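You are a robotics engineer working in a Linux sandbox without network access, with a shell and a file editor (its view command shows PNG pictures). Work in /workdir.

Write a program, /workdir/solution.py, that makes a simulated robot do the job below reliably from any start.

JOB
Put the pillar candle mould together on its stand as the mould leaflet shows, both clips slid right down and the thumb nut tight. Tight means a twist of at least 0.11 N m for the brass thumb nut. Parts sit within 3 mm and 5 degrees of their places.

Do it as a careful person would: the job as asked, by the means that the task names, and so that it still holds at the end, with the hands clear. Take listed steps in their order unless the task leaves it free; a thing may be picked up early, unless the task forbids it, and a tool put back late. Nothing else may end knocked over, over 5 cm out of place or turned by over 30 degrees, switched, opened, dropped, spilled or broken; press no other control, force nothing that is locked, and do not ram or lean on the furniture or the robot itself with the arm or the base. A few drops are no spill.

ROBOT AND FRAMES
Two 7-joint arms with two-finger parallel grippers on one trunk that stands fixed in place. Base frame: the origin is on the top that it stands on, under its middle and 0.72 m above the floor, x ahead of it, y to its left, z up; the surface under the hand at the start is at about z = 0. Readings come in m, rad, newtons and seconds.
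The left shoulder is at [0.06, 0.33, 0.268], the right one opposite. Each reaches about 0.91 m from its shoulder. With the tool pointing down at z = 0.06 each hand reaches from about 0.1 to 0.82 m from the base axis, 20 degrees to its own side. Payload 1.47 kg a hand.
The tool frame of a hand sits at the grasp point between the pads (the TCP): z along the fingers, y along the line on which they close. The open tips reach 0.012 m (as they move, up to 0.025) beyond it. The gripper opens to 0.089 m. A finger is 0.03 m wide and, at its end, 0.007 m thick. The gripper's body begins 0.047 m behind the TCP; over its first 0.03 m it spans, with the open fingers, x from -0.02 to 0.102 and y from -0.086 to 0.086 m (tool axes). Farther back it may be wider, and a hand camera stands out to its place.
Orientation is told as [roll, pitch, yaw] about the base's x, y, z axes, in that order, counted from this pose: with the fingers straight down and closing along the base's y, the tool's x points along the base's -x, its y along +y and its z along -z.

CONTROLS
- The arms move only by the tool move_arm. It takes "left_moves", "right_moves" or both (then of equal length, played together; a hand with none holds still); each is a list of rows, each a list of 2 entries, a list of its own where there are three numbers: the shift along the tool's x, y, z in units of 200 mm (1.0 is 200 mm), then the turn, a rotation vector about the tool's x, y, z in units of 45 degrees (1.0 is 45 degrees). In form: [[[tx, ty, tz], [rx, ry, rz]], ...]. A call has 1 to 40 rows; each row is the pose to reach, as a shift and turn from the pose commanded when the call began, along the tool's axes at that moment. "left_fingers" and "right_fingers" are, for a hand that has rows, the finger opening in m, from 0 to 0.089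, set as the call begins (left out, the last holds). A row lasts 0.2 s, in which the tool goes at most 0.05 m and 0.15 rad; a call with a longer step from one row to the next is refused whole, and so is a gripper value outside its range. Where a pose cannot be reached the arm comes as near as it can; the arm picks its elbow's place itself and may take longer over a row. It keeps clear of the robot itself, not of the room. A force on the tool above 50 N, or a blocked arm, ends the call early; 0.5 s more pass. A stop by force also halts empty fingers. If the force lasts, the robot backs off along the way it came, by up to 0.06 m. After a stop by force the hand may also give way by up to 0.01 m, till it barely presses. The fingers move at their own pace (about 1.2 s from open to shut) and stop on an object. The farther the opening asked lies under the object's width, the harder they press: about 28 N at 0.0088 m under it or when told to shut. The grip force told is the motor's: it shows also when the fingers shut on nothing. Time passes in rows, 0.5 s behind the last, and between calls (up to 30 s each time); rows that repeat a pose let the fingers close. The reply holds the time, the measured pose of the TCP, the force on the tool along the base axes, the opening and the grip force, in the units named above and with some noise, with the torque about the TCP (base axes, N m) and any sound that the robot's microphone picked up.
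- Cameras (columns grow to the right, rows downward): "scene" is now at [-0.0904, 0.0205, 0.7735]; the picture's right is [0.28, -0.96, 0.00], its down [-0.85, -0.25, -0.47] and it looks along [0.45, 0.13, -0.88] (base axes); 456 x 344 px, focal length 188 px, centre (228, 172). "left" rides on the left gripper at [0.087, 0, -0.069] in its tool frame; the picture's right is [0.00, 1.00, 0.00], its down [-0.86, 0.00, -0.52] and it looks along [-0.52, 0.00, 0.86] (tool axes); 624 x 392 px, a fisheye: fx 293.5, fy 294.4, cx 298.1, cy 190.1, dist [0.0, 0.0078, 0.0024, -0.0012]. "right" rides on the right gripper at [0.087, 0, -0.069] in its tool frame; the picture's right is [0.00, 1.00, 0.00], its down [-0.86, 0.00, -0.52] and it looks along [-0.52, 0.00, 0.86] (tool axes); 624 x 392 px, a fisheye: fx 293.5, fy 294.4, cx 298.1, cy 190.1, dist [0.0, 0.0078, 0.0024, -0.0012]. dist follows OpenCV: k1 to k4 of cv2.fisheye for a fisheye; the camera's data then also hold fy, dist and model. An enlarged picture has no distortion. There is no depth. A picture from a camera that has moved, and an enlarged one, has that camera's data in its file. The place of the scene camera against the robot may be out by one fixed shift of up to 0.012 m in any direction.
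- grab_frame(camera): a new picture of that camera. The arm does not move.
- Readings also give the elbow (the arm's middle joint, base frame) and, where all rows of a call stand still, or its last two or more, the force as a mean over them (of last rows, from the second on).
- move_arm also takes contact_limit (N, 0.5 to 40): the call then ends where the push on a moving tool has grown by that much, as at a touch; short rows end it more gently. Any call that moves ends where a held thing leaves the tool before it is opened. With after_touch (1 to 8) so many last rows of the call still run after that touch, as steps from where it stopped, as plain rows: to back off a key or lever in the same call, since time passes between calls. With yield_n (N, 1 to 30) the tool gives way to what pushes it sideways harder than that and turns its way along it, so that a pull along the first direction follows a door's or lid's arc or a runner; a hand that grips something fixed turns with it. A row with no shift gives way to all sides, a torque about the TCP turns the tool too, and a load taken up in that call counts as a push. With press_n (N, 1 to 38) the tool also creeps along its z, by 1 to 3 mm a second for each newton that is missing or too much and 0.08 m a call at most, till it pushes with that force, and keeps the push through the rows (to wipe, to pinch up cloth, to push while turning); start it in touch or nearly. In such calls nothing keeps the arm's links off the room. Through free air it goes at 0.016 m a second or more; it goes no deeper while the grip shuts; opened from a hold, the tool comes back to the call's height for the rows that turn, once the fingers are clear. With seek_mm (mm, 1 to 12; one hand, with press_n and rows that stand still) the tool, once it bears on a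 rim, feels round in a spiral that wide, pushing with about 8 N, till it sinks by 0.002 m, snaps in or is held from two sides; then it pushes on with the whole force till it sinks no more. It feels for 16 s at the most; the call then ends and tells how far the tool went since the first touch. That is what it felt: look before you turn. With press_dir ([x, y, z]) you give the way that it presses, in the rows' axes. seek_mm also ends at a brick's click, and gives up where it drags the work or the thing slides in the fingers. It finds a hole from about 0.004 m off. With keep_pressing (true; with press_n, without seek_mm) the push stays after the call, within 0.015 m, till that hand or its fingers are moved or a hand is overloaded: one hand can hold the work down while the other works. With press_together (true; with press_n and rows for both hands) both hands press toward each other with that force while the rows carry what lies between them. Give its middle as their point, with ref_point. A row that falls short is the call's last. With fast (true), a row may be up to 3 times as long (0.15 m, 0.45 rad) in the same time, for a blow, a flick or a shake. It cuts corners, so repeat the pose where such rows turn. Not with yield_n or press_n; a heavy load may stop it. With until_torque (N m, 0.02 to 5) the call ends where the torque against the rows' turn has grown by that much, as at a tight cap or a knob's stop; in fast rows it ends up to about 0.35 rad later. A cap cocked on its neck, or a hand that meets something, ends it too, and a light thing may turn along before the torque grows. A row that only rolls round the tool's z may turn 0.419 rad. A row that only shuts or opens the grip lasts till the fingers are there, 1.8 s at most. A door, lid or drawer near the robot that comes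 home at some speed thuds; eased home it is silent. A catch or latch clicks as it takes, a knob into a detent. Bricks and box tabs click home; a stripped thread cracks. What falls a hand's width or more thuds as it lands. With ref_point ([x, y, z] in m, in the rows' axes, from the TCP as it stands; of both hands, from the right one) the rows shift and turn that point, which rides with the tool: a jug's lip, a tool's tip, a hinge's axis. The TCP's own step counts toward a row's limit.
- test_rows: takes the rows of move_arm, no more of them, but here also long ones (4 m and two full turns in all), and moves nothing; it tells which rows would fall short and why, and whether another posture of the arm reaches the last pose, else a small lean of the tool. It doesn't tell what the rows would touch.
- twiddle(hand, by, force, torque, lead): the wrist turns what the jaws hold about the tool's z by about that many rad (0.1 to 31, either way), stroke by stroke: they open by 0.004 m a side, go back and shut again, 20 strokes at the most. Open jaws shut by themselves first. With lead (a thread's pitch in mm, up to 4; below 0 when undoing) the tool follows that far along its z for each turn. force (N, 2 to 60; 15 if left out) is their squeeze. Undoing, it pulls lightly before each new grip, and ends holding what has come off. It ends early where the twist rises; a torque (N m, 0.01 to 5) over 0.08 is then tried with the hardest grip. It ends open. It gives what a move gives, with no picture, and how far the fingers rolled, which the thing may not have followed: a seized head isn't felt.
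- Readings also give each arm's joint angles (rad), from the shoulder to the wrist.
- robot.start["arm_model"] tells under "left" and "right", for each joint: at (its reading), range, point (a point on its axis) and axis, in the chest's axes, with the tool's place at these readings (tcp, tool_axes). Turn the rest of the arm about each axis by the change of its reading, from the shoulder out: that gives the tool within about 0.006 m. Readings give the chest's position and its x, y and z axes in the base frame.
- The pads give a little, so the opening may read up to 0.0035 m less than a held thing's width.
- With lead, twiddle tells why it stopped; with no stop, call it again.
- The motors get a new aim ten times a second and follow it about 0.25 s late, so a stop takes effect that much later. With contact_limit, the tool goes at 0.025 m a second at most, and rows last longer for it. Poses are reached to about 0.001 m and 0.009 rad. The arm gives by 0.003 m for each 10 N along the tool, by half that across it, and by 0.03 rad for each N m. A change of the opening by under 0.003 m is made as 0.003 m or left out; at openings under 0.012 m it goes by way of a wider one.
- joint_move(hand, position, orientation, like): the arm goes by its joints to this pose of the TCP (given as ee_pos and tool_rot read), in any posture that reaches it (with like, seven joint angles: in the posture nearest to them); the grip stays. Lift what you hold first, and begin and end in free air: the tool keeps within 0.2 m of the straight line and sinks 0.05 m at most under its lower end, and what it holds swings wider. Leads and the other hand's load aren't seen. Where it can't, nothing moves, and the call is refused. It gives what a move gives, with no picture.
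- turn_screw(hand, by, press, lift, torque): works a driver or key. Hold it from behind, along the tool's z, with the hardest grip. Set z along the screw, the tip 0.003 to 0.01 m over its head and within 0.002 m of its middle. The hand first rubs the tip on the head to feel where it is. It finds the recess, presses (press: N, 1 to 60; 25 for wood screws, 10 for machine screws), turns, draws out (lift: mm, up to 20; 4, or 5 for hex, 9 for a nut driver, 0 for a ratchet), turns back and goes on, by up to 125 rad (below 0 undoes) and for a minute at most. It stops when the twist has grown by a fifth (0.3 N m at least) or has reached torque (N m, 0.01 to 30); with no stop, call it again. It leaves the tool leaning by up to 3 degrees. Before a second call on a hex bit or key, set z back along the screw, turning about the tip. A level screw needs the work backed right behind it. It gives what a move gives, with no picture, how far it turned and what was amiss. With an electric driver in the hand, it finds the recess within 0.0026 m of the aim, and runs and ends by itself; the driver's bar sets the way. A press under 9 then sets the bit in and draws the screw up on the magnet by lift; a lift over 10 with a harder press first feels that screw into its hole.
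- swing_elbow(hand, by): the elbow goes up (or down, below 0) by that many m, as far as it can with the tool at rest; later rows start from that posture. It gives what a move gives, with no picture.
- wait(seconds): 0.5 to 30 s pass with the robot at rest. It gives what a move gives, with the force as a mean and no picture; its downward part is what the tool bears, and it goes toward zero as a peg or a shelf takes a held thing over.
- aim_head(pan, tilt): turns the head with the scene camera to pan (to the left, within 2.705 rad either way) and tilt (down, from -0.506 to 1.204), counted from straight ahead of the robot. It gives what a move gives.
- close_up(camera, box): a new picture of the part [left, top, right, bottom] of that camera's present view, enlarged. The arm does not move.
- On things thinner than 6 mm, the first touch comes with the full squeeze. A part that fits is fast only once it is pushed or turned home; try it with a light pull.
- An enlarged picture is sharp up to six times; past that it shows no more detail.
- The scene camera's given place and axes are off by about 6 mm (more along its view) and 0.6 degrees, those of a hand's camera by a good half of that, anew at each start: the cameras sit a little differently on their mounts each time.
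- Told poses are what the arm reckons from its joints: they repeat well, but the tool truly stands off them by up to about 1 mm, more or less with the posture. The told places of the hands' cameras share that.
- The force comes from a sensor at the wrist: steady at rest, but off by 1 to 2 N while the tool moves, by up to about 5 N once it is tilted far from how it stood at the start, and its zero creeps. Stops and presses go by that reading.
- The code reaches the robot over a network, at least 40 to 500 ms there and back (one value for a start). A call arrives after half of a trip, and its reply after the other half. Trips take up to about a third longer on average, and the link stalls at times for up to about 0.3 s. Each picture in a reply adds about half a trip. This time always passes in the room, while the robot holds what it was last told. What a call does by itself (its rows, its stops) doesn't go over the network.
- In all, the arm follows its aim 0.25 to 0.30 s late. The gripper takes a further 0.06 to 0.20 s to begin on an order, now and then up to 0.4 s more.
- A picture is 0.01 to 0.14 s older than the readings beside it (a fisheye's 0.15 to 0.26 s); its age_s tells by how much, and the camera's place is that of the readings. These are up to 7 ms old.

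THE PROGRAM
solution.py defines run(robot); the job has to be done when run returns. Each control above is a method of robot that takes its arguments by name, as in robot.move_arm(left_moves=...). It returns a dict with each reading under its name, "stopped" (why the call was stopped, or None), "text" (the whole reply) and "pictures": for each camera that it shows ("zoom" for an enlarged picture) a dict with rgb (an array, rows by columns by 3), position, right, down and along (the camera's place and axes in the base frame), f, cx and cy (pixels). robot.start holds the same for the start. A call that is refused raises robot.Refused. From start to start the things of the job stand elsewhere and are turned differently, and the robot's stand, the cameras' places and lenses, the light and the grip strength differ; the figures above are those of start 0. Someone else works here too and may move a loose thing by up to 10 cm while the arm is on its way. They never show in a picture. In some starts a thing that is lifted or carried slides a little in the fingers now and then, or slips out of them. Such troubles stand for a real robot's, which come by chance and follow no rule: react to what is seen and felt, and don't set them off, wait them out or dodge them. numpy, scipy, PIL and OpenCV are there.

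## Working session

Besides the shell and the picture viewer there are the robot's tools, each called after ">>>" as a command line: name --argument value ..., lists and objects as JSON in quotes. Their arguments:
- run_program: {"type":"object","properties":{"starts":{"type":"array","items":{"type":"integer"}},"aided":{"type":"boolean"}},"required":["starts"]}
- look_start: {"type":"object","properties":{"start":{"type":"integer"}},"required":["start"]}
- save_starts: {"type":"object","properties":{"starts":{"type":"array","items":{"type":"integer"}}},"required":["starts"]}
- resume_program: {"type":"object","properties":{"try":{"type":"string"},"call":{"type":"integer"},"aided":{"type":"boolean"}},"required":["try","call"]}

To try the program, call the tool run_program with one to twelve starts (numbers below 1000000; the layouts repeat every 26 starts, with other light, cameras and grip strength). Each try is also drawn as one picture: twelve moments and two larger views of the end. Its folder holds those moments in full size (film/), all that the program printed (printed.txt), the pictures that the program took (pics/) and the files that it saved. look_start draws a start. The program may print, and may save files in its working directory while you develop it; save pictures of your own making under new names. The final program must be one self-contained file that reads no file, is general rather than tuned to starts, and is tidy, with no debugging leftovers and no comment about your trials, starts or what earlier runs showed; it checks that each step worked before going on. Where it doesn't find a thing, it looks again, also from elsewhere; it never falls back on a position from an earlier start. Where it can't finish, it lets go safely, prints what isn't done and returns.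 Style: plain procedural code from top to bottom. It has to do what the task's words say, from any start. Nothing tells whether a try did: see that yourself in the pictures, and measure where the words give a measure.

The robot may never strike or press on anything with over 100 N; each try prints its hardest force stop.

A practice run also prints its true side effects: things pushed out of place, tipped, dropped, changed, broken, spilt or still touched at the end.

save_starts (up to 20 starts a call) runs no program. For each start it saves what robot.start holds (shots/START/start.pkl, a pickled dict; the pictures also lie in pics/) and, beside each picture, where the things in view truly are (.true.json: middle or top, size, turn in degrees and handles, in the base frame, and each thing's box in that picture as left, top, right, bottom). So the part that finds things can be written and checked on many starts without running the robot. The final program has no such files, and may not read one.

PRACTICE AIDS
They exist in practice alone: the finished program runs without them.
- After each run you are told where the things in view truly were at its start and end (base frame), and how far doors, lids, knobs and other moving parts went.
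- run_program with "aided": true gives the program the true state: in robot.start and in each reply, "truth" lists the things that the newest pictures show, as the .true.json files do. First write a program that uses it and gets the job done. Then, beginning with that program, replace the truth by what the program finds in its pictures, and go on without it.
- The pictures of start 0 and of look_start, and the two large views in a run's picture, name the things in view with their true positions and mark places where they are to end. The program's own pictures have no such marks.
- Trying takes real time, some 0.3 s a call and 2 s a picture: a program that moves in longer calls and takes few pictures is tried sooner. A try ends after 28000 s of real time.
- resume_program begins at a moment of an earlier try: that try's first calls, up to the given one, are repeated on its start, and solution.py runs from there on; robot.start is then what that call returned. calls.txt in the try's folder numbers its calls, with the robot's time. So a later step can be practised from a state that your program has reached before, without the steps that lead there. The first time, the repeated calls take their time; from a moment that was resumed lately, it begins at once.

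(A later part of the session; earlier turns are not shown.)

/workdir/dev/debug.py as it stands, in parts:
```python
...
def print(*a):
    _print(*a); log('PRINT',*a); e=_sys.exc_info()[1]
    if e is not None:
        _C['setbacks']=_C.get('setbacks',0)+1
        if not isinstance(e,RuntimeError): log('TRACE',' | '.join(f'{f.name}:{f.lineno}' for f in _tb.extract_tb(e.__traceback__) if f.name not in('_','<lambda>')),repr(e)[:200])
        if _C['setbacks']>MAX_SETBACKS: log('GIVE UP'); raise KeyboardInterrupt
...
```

```bash
cd /workdir && cat dev/x_nut.py; grep -n "tighten(" -B30 -A22 solution.py | sed -n '50,130p'
```

```text
# test: tighten from the moment after the last twiddle, then undo with an independent probe
def run(robot):
    r = robot.start
    hand = min(HANDS, key=lambda h: r[h + '_ee_pos'][2])
    cell = dict(robot=robot, aim={})
    note(cell, r)
    def nut(name='nut'):
        t = [t for t in (cell['reading'].get('truth') or []) if name in t['name']]
        return t[0]['yaw'] if t else None
    M = []; real = globals()['send']
    def spy(*a, **k):
        r = real(*a, **k); M.append((r[hand + '_moment'][2], nut())); return r
    globals()['send'] = spy
    before = nut()
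    borne = tighten(cell, hand, 0.036)
    print('borne %.3f' % borne, 'nut', before, '->', nut(), 'bar', nut('bar'), [m for m, _ in M])
    note(cell, robot.wait(seconds=30)); M.clear()
    set_fingers(cell, hand, 0); print('grip', cell['reading'][hand + '_grip_force'])
    for _ in range(14):
        spy(cell, hand, [cell['aim'][hand] @ turned(-2 * DEG * Z)])
    print('undo', M)
1697-    hand, goal = reach_with_empty_hand(cell, maps, poses, gap)
1698-    snug = tight = False
1699-    for _ in range(10):
1700-        travel(cell, hand, maps, raised(goal, 0.035))
1701-        expect(measure(cell, hand, nut) and over_seat(cell, nut), "the nut is not on the rod")
1702-        expect(seated(cell, nut) or not snug, "the nut binds before it is down")
1703-        if tight:
1704-            measure(cell, hand, things_of(cell, "bar")[0], 2 * MM, 5 * DEG)
1705-            park(cell, hand)
1706-            return
1707-        onto = frame(points_of(nut, "middle") - carry(seat, SHAPES["nut"]["middle"])) @ goal
1708-        onto = line_up(cell, hand, raised(onto, 0.012)) @ onto
1709-        expect(move(cell, hand, [onto], length=0.004, contact_limit=6), "the fingers met something beside the nut")
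1710-        if snug:
1711:            snug = tight = tighten(cell, hand, gap) >= SNUG_TORQUE
1712-        else:
1713-            reply = note(cell, cell["robot"].twiddle(hand=hand, by=25, lead=THREAD_PITCH, torque=SNUG_TORQUE))
1714-            snug = "torque" in (reply["stopped"] or "")
1715-        lift_clear(cell, hand, 0.03)
1716-    raise RuntimeError("the nut does not get tight")
1717-
1718-
1719-# ---------------------------------------------------------------- the job
1720-
1721-SURE = 20  # the evidence, in edge points, from which a part's ends count as told apart
1722-MOST_STEPS = 100
1723-MOST_SETBACKS = 8  # in a row
1724-
1725-
1726-def find(cell, kind):
1727-    """Look for the parts of this kind, from more places if need be; others that are missing are noted too."""
1728-    for places in (LOOKOUTS, MORE_LOOKOUTS):
1729-        look_around(cell, [kind] if kind == "stand" else SEATS, [kind], places)
1730-        for thing in cell["things"]:
1731-            thing["doubted"] = False
1732-
1733-
```

```bash
cd /workdir
cat > dev/probe2.py <<'E'
def run(robot):
    r = robot.start
    hand = min(('left', 'right'), key=lambda h: r[h + '_ee_pos'][2])
    def nut(r):
        t = [t for t in (r.get('truth') or []) if 'nut' in t['name']]
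        return t[0]['yaw'] if t else None
    r = robot.wait(seconds=15)
    zero = r[hand + '_moment'][2]
    r = robot.move_arm(**{hand + '_moves': [[[0, 0, 0], [0, 0, 0]]] * 8, hand + '_fingers': 0.0})
    out = [(0, round(r[hand + '_moment'][2] - zero, 3), nut(r))]
    for i in range(1, 13):
        r = robot.move_arm(**{hand + '_moves': [[[0, 0, 0], [0, 0, -2 / 45]]]})
        out.append((2 * i, round(r[hand + '_moment'][2] - zero, 3), nut(r)))
    print('PROBE (deg undone, torque, true nut yaw):', out)
E
cp dev/probe2.py solution.py
```

```text
(no output)
```

>>> resume_program --try "067_start292552" --call 383 --aided true

```text
start 292552: the program ran to its end; ended at 872 s after 14 calls; force stops 0; side effects: mould nut is still touched; picture: runs/069_start292552/film.png
truly, at the start (base frame, m): red rubber seal middle [0.244, 0.215, 0.012], turned -67.0 degrees; mould half middle [0.175, 0.335, 0.04], turned 83.0 degrees; blue mould clip middle [0.299, -0.232, 0.041], turned -87.0 degrees; mould half middle [0.312, 0.218, 0.046], turned -79.0 degrees; blue mould clip middle [0.296, -0.167, 0.041], turned -87.0 degrees; yellow pouring collar middle [0.307, 0.326, 0.016], turned -17.0 degrees; centring bar middle [0.181, -0.164, 0.011], turned 24.0 degrees; brass thumb nut middle [0.242, -0.261, 0.012], turned -87.0 degrees; mould leaflet middle [0.526, -0.309, 0.133], turned -95.0 degrees; mould shell board middle [0.273, 0.2, 0.003], turned -64.0 degrees; mould stand middle [0.235, -0.04, 0.066], turned -90.0 degrees; mould clip board middle [0.249, -0.234, 0.012], turned -87.0 degrees
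truly, at the end (base frame, m): red rubber seal middle [0.235, -0.04, 0.02], turned -129.0 degrees; mould half middle [0.221, -0.04, 0.054], turned 90.0 degrees; blue mould clip middle [0.235, -0.001, 0.057], turned 90.0 degrees; mould half middle [0.249, -0.04, 0.054], turned -90.0 degrees; blue mould clip middle [0.236, -0.078, 0.057], turned -90.0 degrees; yellow pouring collar middle [0.235, -0.04, 0.1], turned -111.0 degrees; centring bar middle [0.235, -0.04, 0.117], turned 89.0 degrees; brass thumb nut middle [0.235, -0.04, 0.128], turned -49.0 degrees; mould stand middle [0.235, -0.04, 0.066], turned -90.0 degrees; mould clip board middle [0.249, -0.234, 0.012], turned -87.0 degrees; mould shell board middle [0.273, 0.2, 0.003], turned -64.0 degrees; drilled craft stick middle [0.32, 0.498, 0.015], turned -90.0 degrees; drilled craft stick middle [0.32, 0.546, 0.015], turned -90.0 degrees; stick board middle [0.32, 0.57, 0.007], turned -90.0 degrees; drilled craft stick middle [0.32, 0.594, 0.015], turned -90.0 degrees; wick plate middle [0.2, 0.57, 0.002], turned -90.0 degrees
PROBE (deg undone, torque, true nut yaw): [(0, 0.11, -67.0), (2, -0.05, -67.0), (4, -0.13, -67.0), (6, -0.21, -66.0), (8, -0.21, -65.0), (10, -0.21, -63.0), (12, -0.17, -61.0), (14, -0.18, -59.0), (16, -0.16, -57.0), (18, -0.12, -55.0), (20, -0.13, -53.0), (22, -0.12, -51.0), (24, -0.11, -49.0)]
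```

>>> resume_program --try "067_start311762" --call 494 --aided true

```text
start 311762: the program ran to its end; ended at 1131 s after 14 calls; force stops 0; side effects: mould nut is still touched; picture: runs/070_start311762/film.png
truly, at the start (base frame, m): red rubber seal middle [0.231, 0.3, 0.012], turned -103.0 degrees; mould half middle [0.346, 0.236, 0.014], turned 99.0 degrees; blue mould clip middle [0.26, -0.2, 0.041], turned -90.0 degrees; mould half middle [0.162, 0.406, 0.046], turned 114.0 degrees; blue mould clip middle [0.26, -0.135, 0.041], turned -90.0 degrees; yellow pouring collar middle [0.112, 0.23, 0.016], turned -114.0 degrees; centring bar middle [0.262, -0.245, 0.011], turned -178.0 degrees; brass thumb nut middle [0.164, -0.259, 0.012], turned 101.0 degrees; mould leaflet middle [0.51, -0.263, 0.133], turned -86.0 degrees; mould stand middle [0.185, 0.01, 0.066], turned -90.0 degrees; mould clip board middle [0.21, -0.2, 0.012], turned -90.0 degrees; mould shell board middle [0.21, 0.335, 0.003], turned -90.0 degrees
truly, at the end (base frame, m): red rubber seal middle [0.185, 0.01, 0.02], turned -165.0 degrees; mould half middle [0.199, 0.01, 0.054], turned -90.0 degrees; blue mould clip middle [0.186, 0.048, 0.057], turned 91.0 degrees; mould half middle [0.172, 0.01, 0.054], turned 90.0 degrees; blue mould clip middle [0.186, -0.028, 0.057], turned -90.0 degrees; yellow pouring collar middle [0.185, 0.01, 0.099], turned -139.0 degrees; centring bar middle [0.185, 0.01, 0.117], turned 91.0 degrees; brass thumb nut middle [0.185, 0.01, 0.128], turned 136.0 degrees; mould stand middle [0.185, 0.01, 0.066], turned -90.0 degrees; mould clip board middle [0.21, -0.2, 0.012], turned -90.0 degrees; drilled craft stick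 middle [0.27, 0.548, 0.015], turned -90.0 degrees; mould shell board middle [0.21, 0.335, 0.003], turned -90.0 degrees; drilled craft stick middle [0.27, 0.596, 0.015], turned -90.0 degrees; sticky-footed wick middle [0.15, 0.551, 0.037], turned 0.0 degrees; stick board middle [0.27, 0.62, 0.007], turned -90.0 degrees; drilled craft stick middle [0.27, 0.644, 0.015], turned -90.0 degrees
PROBE (deg undone, torque, true nut yaw): [(0, -0.02, 124.0), (2, -0.07, 124.0), (4, -0.02, 124.0), (6, -0.05, 124.0), (8, -0.11, 124.0), (10, -0.19, 124.0), (12, -0.25, 124.0), (14, -0.27, 126.0), (16, -0.24, 128.0), (18, -0.22, 130.0), (20, -0.2, 132.0), (22, -0.18, 134.0), (24, -0.18, 136.0)]
```

>>> resume_program --try "068_start171819" --call 356 --aided true

```text
start 171819: the program ran to its end; ended at 840 s after 14 calls; force stops 0; side effects: mould nut is still touched; picture: runs/071_start171819/film.png
truly, at the start (base frame, m): red rubber seal middle [0.358, 0.359, 0.01], turned -123.0 degrees; mould half middle [0.192, 0.236, 0.046], turned -66.0 degrees; blue mould clip middle [0.297, -0.251, 0.041], turned -92.0 degrees; mould half middle [0.281, 0.332, 0.046], turned -77.0 degrees; blue mould clip middle [0.299, -0.186, 0.041], turned -92.0 degrees; yellow pouring collar middle [0.279, 0.22, 0.019], turned -26.0 degrees; centring bar middle [0.288, -0.332, 0.011], turned -148.0 degrees; brass thumb nut middle [0.176, -0.276, 0.012], turned -39.0 degrees; mould leaflet middle [0.541, -0.297, 0.133], turned -80.0 degrees; mould stand middle [0.235, -0.04, 0.066], turned -90.0 degrees; mould clip board middle [0.247, -0.249, 0.012], turned -92.0 degrees; mould shell board middle [0.259, 0.3, 0.003], turned -94.0 degrees
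truly, at the end (base frame, m): red rubber seal middle [0.235, -0.039, 0.02], turned 149.0 degrees; mould half middle [0.249, -0.04, 0.054], turned -90.0 degrees; blue mould clip middle [0.235, -0.002, 0.057], turned 91.0 degrees; mould half middle [0.221, -0.04, 0.054], turned 90.0 degrees; blue mould clip middle [0.235, -0.078, 0.057], turned -90.0 degrees; yellow pouring collar middle [0.233, -0.04, 0.099], turned -57.0 degrees; centring bar middle [0.235, -0.04, 0.117], turned -90.0 degrees; brass thumb nut middle [0.235, -0.04, 0.128], turned -28.0 degrees; mould stand middle [0.235, -0.04, 0.066], turned -90.0 degrees; mould clip board middle [0.247, -0.249, 0.012], turned -92.0 degrees; drilled craft stick middle [0.32, 0.498, 0.015], turned -90.0 degrees; drilled craft stick middle [0.32, 0.546, 0.015], turned -90.0 degrees; mould shell board middle [0.259, 0.3, 0.003], turned -94.0 degrees; stick board middle [0.32, 0.57, 0.007], turned -90.0 degrees; drilled craft stick middle [0.32, 0.594, 0.015], turned -90.0 degrees; wick plate middle [0.2, 0.57, 0.002], turned -90.0 degrees
PROBE (deg undone, torque, true nut yaw): [(0, -0.09, -32.0), (2, -0.21, -32.0), (4, -0.18, -32.0), (6, -0.17, -32.0), (8, -0.14, -32.0), (10, -0.1, -32.0), (12, -0.09, -32.0), (14, -0.01, -32.0), (16, -0.13, -32.0), (18, -0.2, -32.0), (20, -0.28, -32.0), (22, -0.27, -30.0), (24, -0.25, -28.0)]
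```

```bash
cd /workdir && cp dev/final_v3.py solution.py && md5sum solution.py
```

```text
345e52a04452e1e9f163561db415f167  solution.py
```

```bash
cd /workdir; cp dev/probe2.py solution.py
```

```text
(no output)
```

>>> resume_program --try "068_start442886" --call 429 --aided true

```text
start 442886: the program ran to its end; ended at 1052 s after 14 calls; force stops 0; side effects: mould nut is still touched; picture: runs/072_start442886/film.png
truly, at the start (base frame, m): red rubber seal middle [0.225, 0.317, 0.012], turned -175.0 degrees; mould half middle [0.193, 0.442, 0.015], turned 179.0 degrees; blue mould clip middle [0.311, -0.236, 0.041], turned -87.0 degrees; mould half middle [0.154, 0.185, 0.017], turned -55.0 degrees; blue mould clip middle [0.308, -0.171, 0.041], turned -87.0 degrees; yellow pouring collar middle [0.334, 0.245, 0.019], turned 55.0 degrees; centring bar middle [0.218, -0.278, 0.011], turned -53.0 degrees; brass thumb nut middle [0.196, -0.368, 0.006], turned 62.0 degrees; mould leaflet middle [0.532, -0.31, 0.133], turned -86.0 degrees; mould clip board middle [0.261, -0.238, 0.012], turned -87.0 degrees; mould stand middle [0.235, -0.04, 0.066], turned -90.0 degrees
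truly, at the end (base frame, m): mould half middle [0.221, -0.04, 0.054], turned 90.0 degrees; blue mould clip middle [0.235, -0.002, 0.057], turned 89.0 degrees; mould half middle [0.249, -0.041, 0.054], turned -90.0 degrees; blue mould clip middle [0.234, -0.078, 0.057], turned -90.0 degrees; yellow pouring collar middle [0.235, -0.041, 0.099], turned 10.0 degrees; centring bar middle [0.235, -0.04, 0.117], turned -90.0 degrees; brass thumb nut middle [0.235, -0.04, 0.128], turned -179.0 degrees; mould stand middle [0.235, -0.04, 0.066], turned -90.0 degrees; mould clip board middle [0.261, -0.238, 0.012], turned -87.0 degrees; drilled craft stick middle [0.32, 0.498, 0.015], turned -90.0 degrees; sticky-footed wick middle [0.2, 0.501, 0.037], turned 0.0 degrees; drilled craft stick middle [0.32, 0.546, 0.015], turned -90.0 degrees; sticky-footed wick middle [0.2, 0.547, 0.037], turned 0.0 degrees; mould shell board middle [0.266, 0.295, 0.003], turned -87.0 degrees; stick board middle [0.32, 0.57, 0.007], turned -90.0 degrees; drilled craft stick middle [0.32, 0.594, 0.015], turned -90.0 degrees
PROBE (deg undone, torque, true nut yaw): [(0, -0.08, 169.0), (2, -0.07, 169.0), (4, 0.0, 169.0), (6, -0.04, 169.0), (8, -0.12, 169.0), (10, -0.2, 169.0), (12, -0.26, 169.0), (14, -0.29, 171.0), (16, -0.25, 173.0), (18, -0.27, 175.0), (20, -0.24, 177.0), (22, -0.21, 179.0), (24, -0.21, -179.0)]
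```

>>> resume_program --try "068_start472298" --call 358 --aided true

```text
start 472298: the program ran to its end; ended at 1010 s after 14 calls; force stops 0; side effects: mould nut is still touched; picture: runs/073_start472298/film.png
truly, at the start (base frame, m): red rubber seal middle [0.38, 0.203, 0.012], turned -88.0 degrees; mould half middle [0.221, 0.287, 0.045], turned -175.0 degrees; blue mould clip middle [0.342, -0.304, 0.041], turned -88.0 degrees; mould half middle [0.437, 0.339, 0.014], turned 91.0 degrees; blue mould clip middle [0.34, -0.239, 0.041], turned -88.0 degrees; yellow pouring collar middle [0.211, 0.142, 0.016], turned 58.0 degrees; centring bar middle [0.36, -0.374, 0.011], turned 109.0 degrees; brass thumb nut middle [0.217, -0.351, 0.012], turned -177.0 degrees; mould leaflet middle [0.523, -0.382, 0.133], turned -93.0 degrees; mould clip board middle [0.292, -0.305, 0.012], turned -88.0 degrees; mould stand middle [0.285, -0.09, 0.066], turned -90.0 degrees
truly, at the end (base frame, m): red rubber seal middle [0.285, -0.09, 0.02], turned -134.0 degrees; mould half middle [0.299, -0.09, 0.054], turned -90.0 degrees; blue mould clip middle [0.285, -0.052, 0.057], turned 90.0 degrees; mould half middle [0.271, -0.09, 0.054], turned 90.0 degrees; blue mould clip middle [0.285, -0.128, 0.057], turned -90.0 degrees; yellow pouring collar middle [0.285, -0.09, 0.099], turned 28.0 degrees; centring bar middle [0.285, -0.09, 0.117], turned -90.0 degrees; brass thumb nut middle [0.285, -0.09, 0.128], turned -148.0 degrees; mould stand middle [0.285, -0.09, 0.066], turned -90.0 degrees; mould clip board middle [0.292, -0.305, 0.012], turned -88.0 degrees; mould leaflet middle [0.523, -0.382, 0.133], turned -93.0 degrees; mould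 shell board middle [0.31, 0.235, 0.003], turned -90.0 degrees
PROBE (deg undone, torque, true nut yaw): [(0, 0.01, -166.0), (2, -0.1, -166.0), (4, -0.17, -166.0), (6, -0.26, -166.0), (8, -0.25, -165.0), (10, -0.25, -162.0), (12, -0.2, -161.0), (14, -0.13, -158.0), (16, -0.22, -157.0), (18, -0.21, -155.0), (20, -0.19, -152.0), (22, -0.17, -150.0), (24, -0.17, -148.0)]
```

>>> resume_program --try "068_start902901" --call 342 --aided true

```text
start 902901: the program ran to its end; ended at 816 s after 14 calls; force stops 0; side effects: mould nut is still touched; picture: runs/074_start902901/film.png
truly, at the start (base frame, m): red rubber seal middle [0.359, 0.257, 0.011], turned 10.0 degrees; mould half middle [0.218, 0.349, 0.046], turned -26.0 degrees; blue mould clip middle [0.306, -0.263, 0.041], turned -100.0 degrees; mould half middle [0.339, 0.338, 0.045], turned -154.0 degrees; blue mould clip middle [0.317, -0.199, 0.041], turned -100.0 degrees; yellow pouring collar middle [0.179, 0.215, 0.018], turned -103.0 degrees; centring bar middle [0.187, -0.215, 0.011], turned -154.0 degrees; brass thumb nut middle [0.242, -0.286, 0.012], turned -15.0 degrees; mould leaflet middle [0.505, -0.295, 0.133], turned -93.0 degrees; mould stand middle [0.235, -0.04, 0.066], turned -90.0 degrees; mould shell board middle [0.267, 0.251, 0.003], turned -87.0 degrees; mould clip board middle [0.257, -0.255, 0.012], turned -100.0 degrees
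truly, at the end (base frame, m): red rubber seal middle [0.235, -0.04, 0.02], turned -27.0 degrees; mould half middle [0.222, -0.04, 0.054], turned 90.0 degrees; blue mould clip middle [0.235, -0.002, 0.057], turned 90.0 degrees; mould half middle [0.249, -0.04, 0.054], turned -90.0 degrees; blue mould clip middle [0.236, -0.078, 0.057], turned -90.0 degrees; yellow pouring collar middle [0.235, -0.041, 0.1], turned -131.0 degrees; centring bar middle [0.235, -0.04, 0.117], turned -90.0 degrees; brass thumb nut middle [0.235, -0.04, 0.128], turned 61.0 degrees; mould stand middle [0.235, -0.04, 0.066], turned -90.0 degrees; mould clip board middle [0.257, -0.255, 0.012], turned -100.0 degrees; drilled craft stick middle [0.32, 0.498, 0.015], turned -90.0 degrees; mould shell board middle [0.267, 0.251, 0.003], turned -87.0 degrees; sticky-footed wick middle [0.2, 0.501, 0.037], turned 0.0 degrees; drilled craft stick middle [0.32, 0.546, 0.015], turned -90.0 degrees; stick board middle [0.32, 0.57, 0.007], turned -90.0 degrees; drilled craft stick middle [0.32, 0.594, 0.015], turned -90.0 degrees
PROBE (deg undone, torque, true nut yaw): [(0, 0.05, 41.0), (2, -0.12, 41.0), (4, -0.19, 41.0), (6, -0.2, 43.0), (8, -0.19, 45.0), (10, -0.14, 47.0), (12, -0.16, 49.0), (14, -0.12, 51.0), (16, -0.13, 53.0), (18, -0.12, 55.0), (20, -0.1, 57.0), (22, -0.09, 59.0), (24, -0.08, 61.0)]
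```

>>> resume_program --try "068_start416350" --call 317 --aided true

```text
start 416350: the program ran to its end; ended at 765 s after 14 calls; force stops 0; side effects: mould nut is still touched; picture: runs/075_start416350/film.png
truly, at the start (base frame, m): red rubber seal middle [0.3, 0.179, 0.011], turned 122.0 degrees; mould half middle [0.175, 0.384, 0.045], turned 93.0 degrees; blue mould clip middle [0.31, -0.25, 0.041], turned -90.0 degrees; mould half middle [0.289, 0.324, 0.046], turned -11.0 degrees; blue mould clip middle [0.31, -0.185, 0.041], turned -90.0 degrees; yellow pouring collar middle [0.173, 0.188, 0.017], turned -25.0 degrees; centring bar middle [0.242, -0.169, 0.011], turned -59.0 degrees; brass thumb nut middle [0.197, -0.369, 0.006], turned 45.0 degrees; mould leaflet middle [0.565, -0.333, 0.133], turned -87.0 degrees; mould clip board middle [0.26, -0.25, 0.012], turned -90.0 degrees; mould stand middle [0.235, -0.04, 0.066], turned -90.0 degrees; mould shell board middle [0.247, 0.285, 0.003], turned -87.0 degrees
truly, at the end (base frame, m): red rubber seal middle [0.235, -0.04, 0.02], turned 151.0 degrees; mould half middle [0.221, -0.04, 0.054], turned 90.0 degrees; blue mould clip middle [0.235, -0.002, 0.057], turned 90.0 degrees; mould half middle [0.249, -0.04, 0.054], turned -90.0 degrees; blue mould clip middle [0.235, -0.078, 0.057], turned -91.0 degrees; yellow pouring collar middle [0.235, -0.041, 0.1], turned -20.0 degrees; centring bar middle [0.235, -0.04, 0.117], turned -90.0 degrees; brass thumb nut middle [0.235, -0.04, 0.128], turned 179.0 degrees; mould stand middle [0.235, -0.04, 0.066], turned -90.0 degrees; mould clip board middle [0.26, -0.25, 0.012], turned -90.0 degrees; drilled craft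 stick middle [0.32, 0.498, 0.015], turned -90.0 degrees; sticky-footed wick middle [0.2, 0.501, 0.037], turned 0.0 degrees; drilled craft stick middle [0.32, 0.546, 0.015], turned -90.0 degrees; sticky-footed wick middle [0.2, 0.547, 0.037], turned 0.0 degrees; stick board middle [0.32, 0.57, 0.007], turned -90.0 degrees; mould shell board middle [0.247, 0.285, 0.003], turned -87.0 degrees
PROBE (deg undone, torque, true nut yaw): [(0, 0.19, 158.0), (2, -0.21, 158.0), (4, -0.19, 159.0), (6, -0.2, 161.0), (8, -0.18, 163.0), (10, -0.19, 165.0), (12, -0.16, 167.0), (14, -0.14, 169.0), (16, -0.11, 171.0), (18, -0.13, 173.0), (20, -0.09, 175.0), (22, -0.08, 177.0), (24, -0.09, 179.0)]
```

>>> resume_program --try "067_start143214" --call 347 --aided true

```text
start 143214: the program ran to its end; ended at 944 s after 14 calls; force stops 0; side effects: mould nut is still touched; picture: runs/076_start143214/film.png
truly, at the start (base frame, m): red rubber seal middle [0.303, 0.271, 0.012], turned -71.0 degrees; mould half middle [0.39, 0.37, 0.014], turned 90.0 degrees; blue mould clip middle [0.303, -0.24, 0.041], turned -85.0 degrees; mould half middle [0.229, 0.339, 0.046], turned 111.0 degrees; blue mould clip middle [0.298, -0.175, 0.041], turned -85.0 degrees; yellow pouring collar middle [0.238, 0.222, 0.019], turned 8.0 degrees; centring bar middle [0.291, -0.333, 0.011], turned -95.0 degrees; brass thumb nut middle [0.187, -0.362, 0.01], turned -70.0 degrees; mould leaflet middle [0.521, -0.296, 0.133], turned -78.0 degrees; mould clip board middle [0.253, -0.244, 0.012], turned -85.0 degrees; mould stand middle [0.235, -0.04, 0.066], turned -90.0 degrees
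truly, at the end (base frame, m): red rubber seal middle [0.235, -0.04, 0.02], turned -113.0 degrees; mould half middle [0.249, -0.04, 0.054], turned -90.0 degrees; blue mould clip middle [0.235, -0.002, 0.057], turned 90.0 degrees; mould half middle [0.221, -0.04, 0.054], turned 90.0 degrees; blue mould clip middle [0.235, -0.078, 0.057], turned -90.0 degrees; yellow pouring collar middle [0.235, -0.04, 0.099], turned -39.0 degrees; centring bar middle [0.235, -0.04, 0.117], turned -90.0 degrees; brass thumb nut middle [0.235, -0.04, 0.128], turned -3.0 degrees; mould stand middle [0.235, -0.04, 0.066], turned -90.0 degrees; mould clip board middle [0.253, -0.244, 0.012], turned -85.0 degrees; drilled craft stick middle [0.32, 0.498, 0.015], turned -90.0 degrees; sticky-footed wick middle [0.2, 0.501, 0.037], turned 0.0 degrees; drilled craft stick middle [0.32, 0.546, 0.015], turned -90.0 degrees; mould shell board middle [0.269, 0.287, 0.003], turned -82.0 degrees; stick board middle [0.32, 0.57, 0.007], turned -90.0 degrees; drilled craft stick middle [0.32, 0.594, 0.015], turned -90.0 degrees
PROBE (deg undone, torque, true nut yaw): [(0, -0.05, -19.0), (2, -0.03, -19.0), (4, -0.08, -19.0), (6, -0.16, -19.0), (8, -0.2, -19.0), (10, -0.23, -17.0), (12, -0.19, -15.0), (14, -0.18, -13.0), (16, -0.19, -11.0), (18, -0.16, -9.0), (20, -0.12, -7.0), (22, -0.14, -5.0), (24, -0.12, -3.0)]
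```

>>> resume_program --try "067_start69689" --call 332 --aided true

```text
start 69689: the program ran to its end; ended at 935 s after 14 calls; force stops 0; side effects: mould nut is still touched; picture: runs/077_start69689/film.png
truly, at the start (base frame, m): red rubber seal middle [0.323, 0.187, 0.012], turned 164.0 degrees; mould half middle [0.224, 0.333, 0.046], turned 89.0 degrees; blue mould clip middle [0.296, -0.236, 0.041], turned -84.0 degrees; mould half middle [0.388, 0.326, 0.014], turned -36.0 degrees; blue mould clip middle [0.289, -0.172, 0.041], turned -84.0 degrees; yellow pouring collar middle [0.166, 0.211, 0.016], turned 19.0 degrees; centring bar middle [0.294, -0.34, 0.011], turned 57.0 degrees; brass thumb nut middle [0.236, -0.264, 0.012], turned 78.0 degrees; mould leaflet middle [0.515, -0.331, 0.133], turned -76.0 degrees; mould stand middle [0.235, -0.04, 0.066], turned -90.0 degrees; mould clip board middle [0.247, -0.242, 0.012], turned -84.0 degrees
truly, at the end (base frame, m): red rubber seal middle [0.235, -0.04, 0.02], turned 133.0 degrees; mould half middle [0.221, -0.041, 0.054], turned 90.0 degrees; blue mould clip middle [0.235, -0.002, 0.057], turned 90.0 degrees; mould half middle [0.249, -0.041, 0.054], turned -90.0 degrees; blue mould clip middle [0.234, -0.078, 0.057], turned -91.0 degrees; yellow pouring collar middle [0.235, -0.041, 0.1], turned -86.0 degrees; centring bar middle [0.235, -0.04, 0.117], turned 90.0 degrees; brass thumb nut middle [0.235, -0.04, 0.128], turned 116.0 degrees; mould stand middle [0.235, -0.04, 0.066], turned -90.0 degrees; mould clip board middle [0.247, -0.242, 0.012], turned -84.0 degrees; drilled craft stick middle [0.32, 0.498, 0.015], turned -90.0 degrees; mould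 shell board middle [0.263, 0.26, 0.003], turned -89.0 degrees; sticky-footed wick middle [0.2, 0.501, 0.037], turned 0.0 degrees; drilled craft stick middle [0.32, 0.546, 0.015], turned -90.0 degrees; sticky-footed wick middle [0.2, 0.547, 0.037], turned 0.0 degrees; stick board middle [0.32, 0.57, 0.007], turned -90.0 degrees
PROBE (deg undone, torque, true nut yaw): [(0, 0.16, 95.0), (2, -0.14, 95.0), (4, -0.15, 96.0), (6, -0.18, 98.0), (8, -0.17, 100.0), (10, -0.13, 102.0), (12, -0.14, 104.0), (14, -0.11, 106.0), (16, -0.12, 108.0), (18, -0.08, 110.0), (20, -0.09, 112.0), (22, -0.09, 114.0), (24, -0.06, 116.0)]
```

>>> resume_program --try "067_start736939" --call 369 --aided true

```text
start 736939: the program ran to its end; ended at 980 s after 14 calls; force stops 0; side effects: mould nut is still touched; picture: runs/078_start736939/film.png
truly, at the start (base frame, m): red rubber seal middle [0.278, 0.25, 0.012], turned 97.0 degrees; mould half middle [0.2, 0.368, 0.046], turned -164.0 degrees; blue mould clip middle [0.296, -0.243, 0.041], turned -83.0 degrees; mould half middle [0.372, 0.362, 0.014], turned 100.0 degrees; blue mould clip middle [0.288, -0.178, 0.041], turned -83.0 degrees; yellow pouring collar middle [0.173, 0.198, 0.017], turned 145.0 degrees; centring bar middle [0.328, -0.18, 0.009], turned 93.0 degrees; brass thumb nut middle [0.198, -0.34, 0.012], turned -174.0 degrees; mould leaflet middle [0.472, -0.279, 0.133], turned -92.0 degrees; mould stand middle [0.235, -0.04, 0.066], turned -90.0 degrees; mould clip board middle [0.246, -0.249, 0.012], turned -83.0 degrees; mould shell board middle [0.255, 0.278, 0.003], turned -81.0 degrees
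truly, at the end (base frame, m): red rubber seal middle [0.235, -0.041, 0.02], turned 63.0 degrees; mould half middle [0.249, -0.041, 0.054], turned -90.0 degrees; blue mould clip middle [0.235, -0.003, 0.057], turned 90.0 degrees; mould half middle [0.221, -0.041, 0.054], turned 90.0 degrees; blue mould clip middle [0.234, -0.079, 0.057], turned -90.0 degrees; yellow pouring collar middle [0.235, -0.041, 0.1], turned 128.0 degrees; centring bar middle [0.235, -0.04, 0.117], turned 90.0 degrees; brass thumb nut middle [0.235, -0.04, 0.128], turned -158.0 degrees; mould stand middle [0.235, -0.04, 0.066], turned -90.0 degrees; mould clip board middle [0.246, -0.249, 0.012], turned -83.0 degrees; drilled craft stick middle [0.32, 0.498, 0.015], turned -90.0 degrees; sticky-footed wick middle [0.2, 0.501, 0.037], turned 0.0 degrees; drilled craft stick middle [0.32, 0.546, 0.015], turned -90.0 degrees; mould leaflet middle [0.472, -0.279, 0.133], turned -92.0 degrees; sticky-footed wick middle [0.2, 0.547, 0.037], turned 0.0 degrees; mould shell board middle [0.255, 0.278, 0.003], turned -81.0 degrees
PROBE (deg undone, torque, true nut yaw): [(0, 0.07, 180.0), (2, -0.18, -180.0), (4, -0.18, -178.0), (6, -0.17, -176.0), (8, -0.16, -174.0), (10, -0.15, -172.0), (12, -0.15, -170.0), (14, -0.13, -168.0), (16, -0.1, -166.0), (18, -0.1, -164.0), (20, -0.08, -162.0), (22, -0.08, -160.0), (24, -0.08, -158.0)]
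```

```bash
cd /workdir && cp dev/final_v3.py solution.py && md5sum solution.py
```

```text
345e52a04452e1e9f163561db415f167  solution.py
```

```bash
cd /workdir && cmp solution.py runs/068_start171819/solution.py && cmp solution.py runs/065_start301552/solution.py && echo "same as tested"; python3 -m py_compile solution.py && echo compiles; grep -n "^import\|^from" solution.py; grep -nE "open\(|pickle|truth|np\.load|imread|imwrite" solution.py; grep -niE "#.*\b(trial|layout|start [0-9]|earlier run|debug|todo)\b" solution.py; grep -n "print(" solution.py; echo; cat runs/06[5-8]_*/printed.txt | sort | uniq -c | sort -rn; echo "tries with a slip: $(grep -l 'slipped' runs/06[5-8]_*/printed.txt | wc -l)"; echo "tries with a missed grip: $(grep -lE 'not between|did not come up|did not get down' runs/06[5-8]_*/printed.txt | wc -l)"
```

```text
same as tested
compiles
6:from functools import cache
7:from itertools import product
9:import cv2
10:import numpy as np
11:from scipy.ndimage import distance_transform_edt
12:from scipy.optimize import least_squares
13:from scipy.spatial import cKDTree
14:from scipy.spatial.transform import Rotation
300:        print("Warning: an arm leant on something.")
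1821:            print(f"Setback: {trouble}.")
1826:        print("Not done: nothing is assembled, as the stand could not be found and measured.")
1831:        print(f"Not done: these parts are not fitted: {', '.join(undone)}.")
1833:        print("The mould is assembled and the nut is tight.")
1847:            print(f"Setback: {trouble}.")

     26 The mould is assembled and the nut is tight.
     18 Setback: a part slipped out of the fingers on the way.
      2 Setback: the fingers did not get down to the half.
      1 Setback: there is no way to grip the half.
      1 Setback: the nut is not between the fingers.
      1 Setback: the nut did not come up with the hand.
      1 Setback: the half is not between the fingers.
      1 Setback: the half has slid too far.
      1 Setback: the clip is not between the fingers.
      1 Setback: the clip is no longer where it was.
      1 Setback: the bar is not between the fingers.
tries with a slip: 9
tries with a missed grip: 7
```

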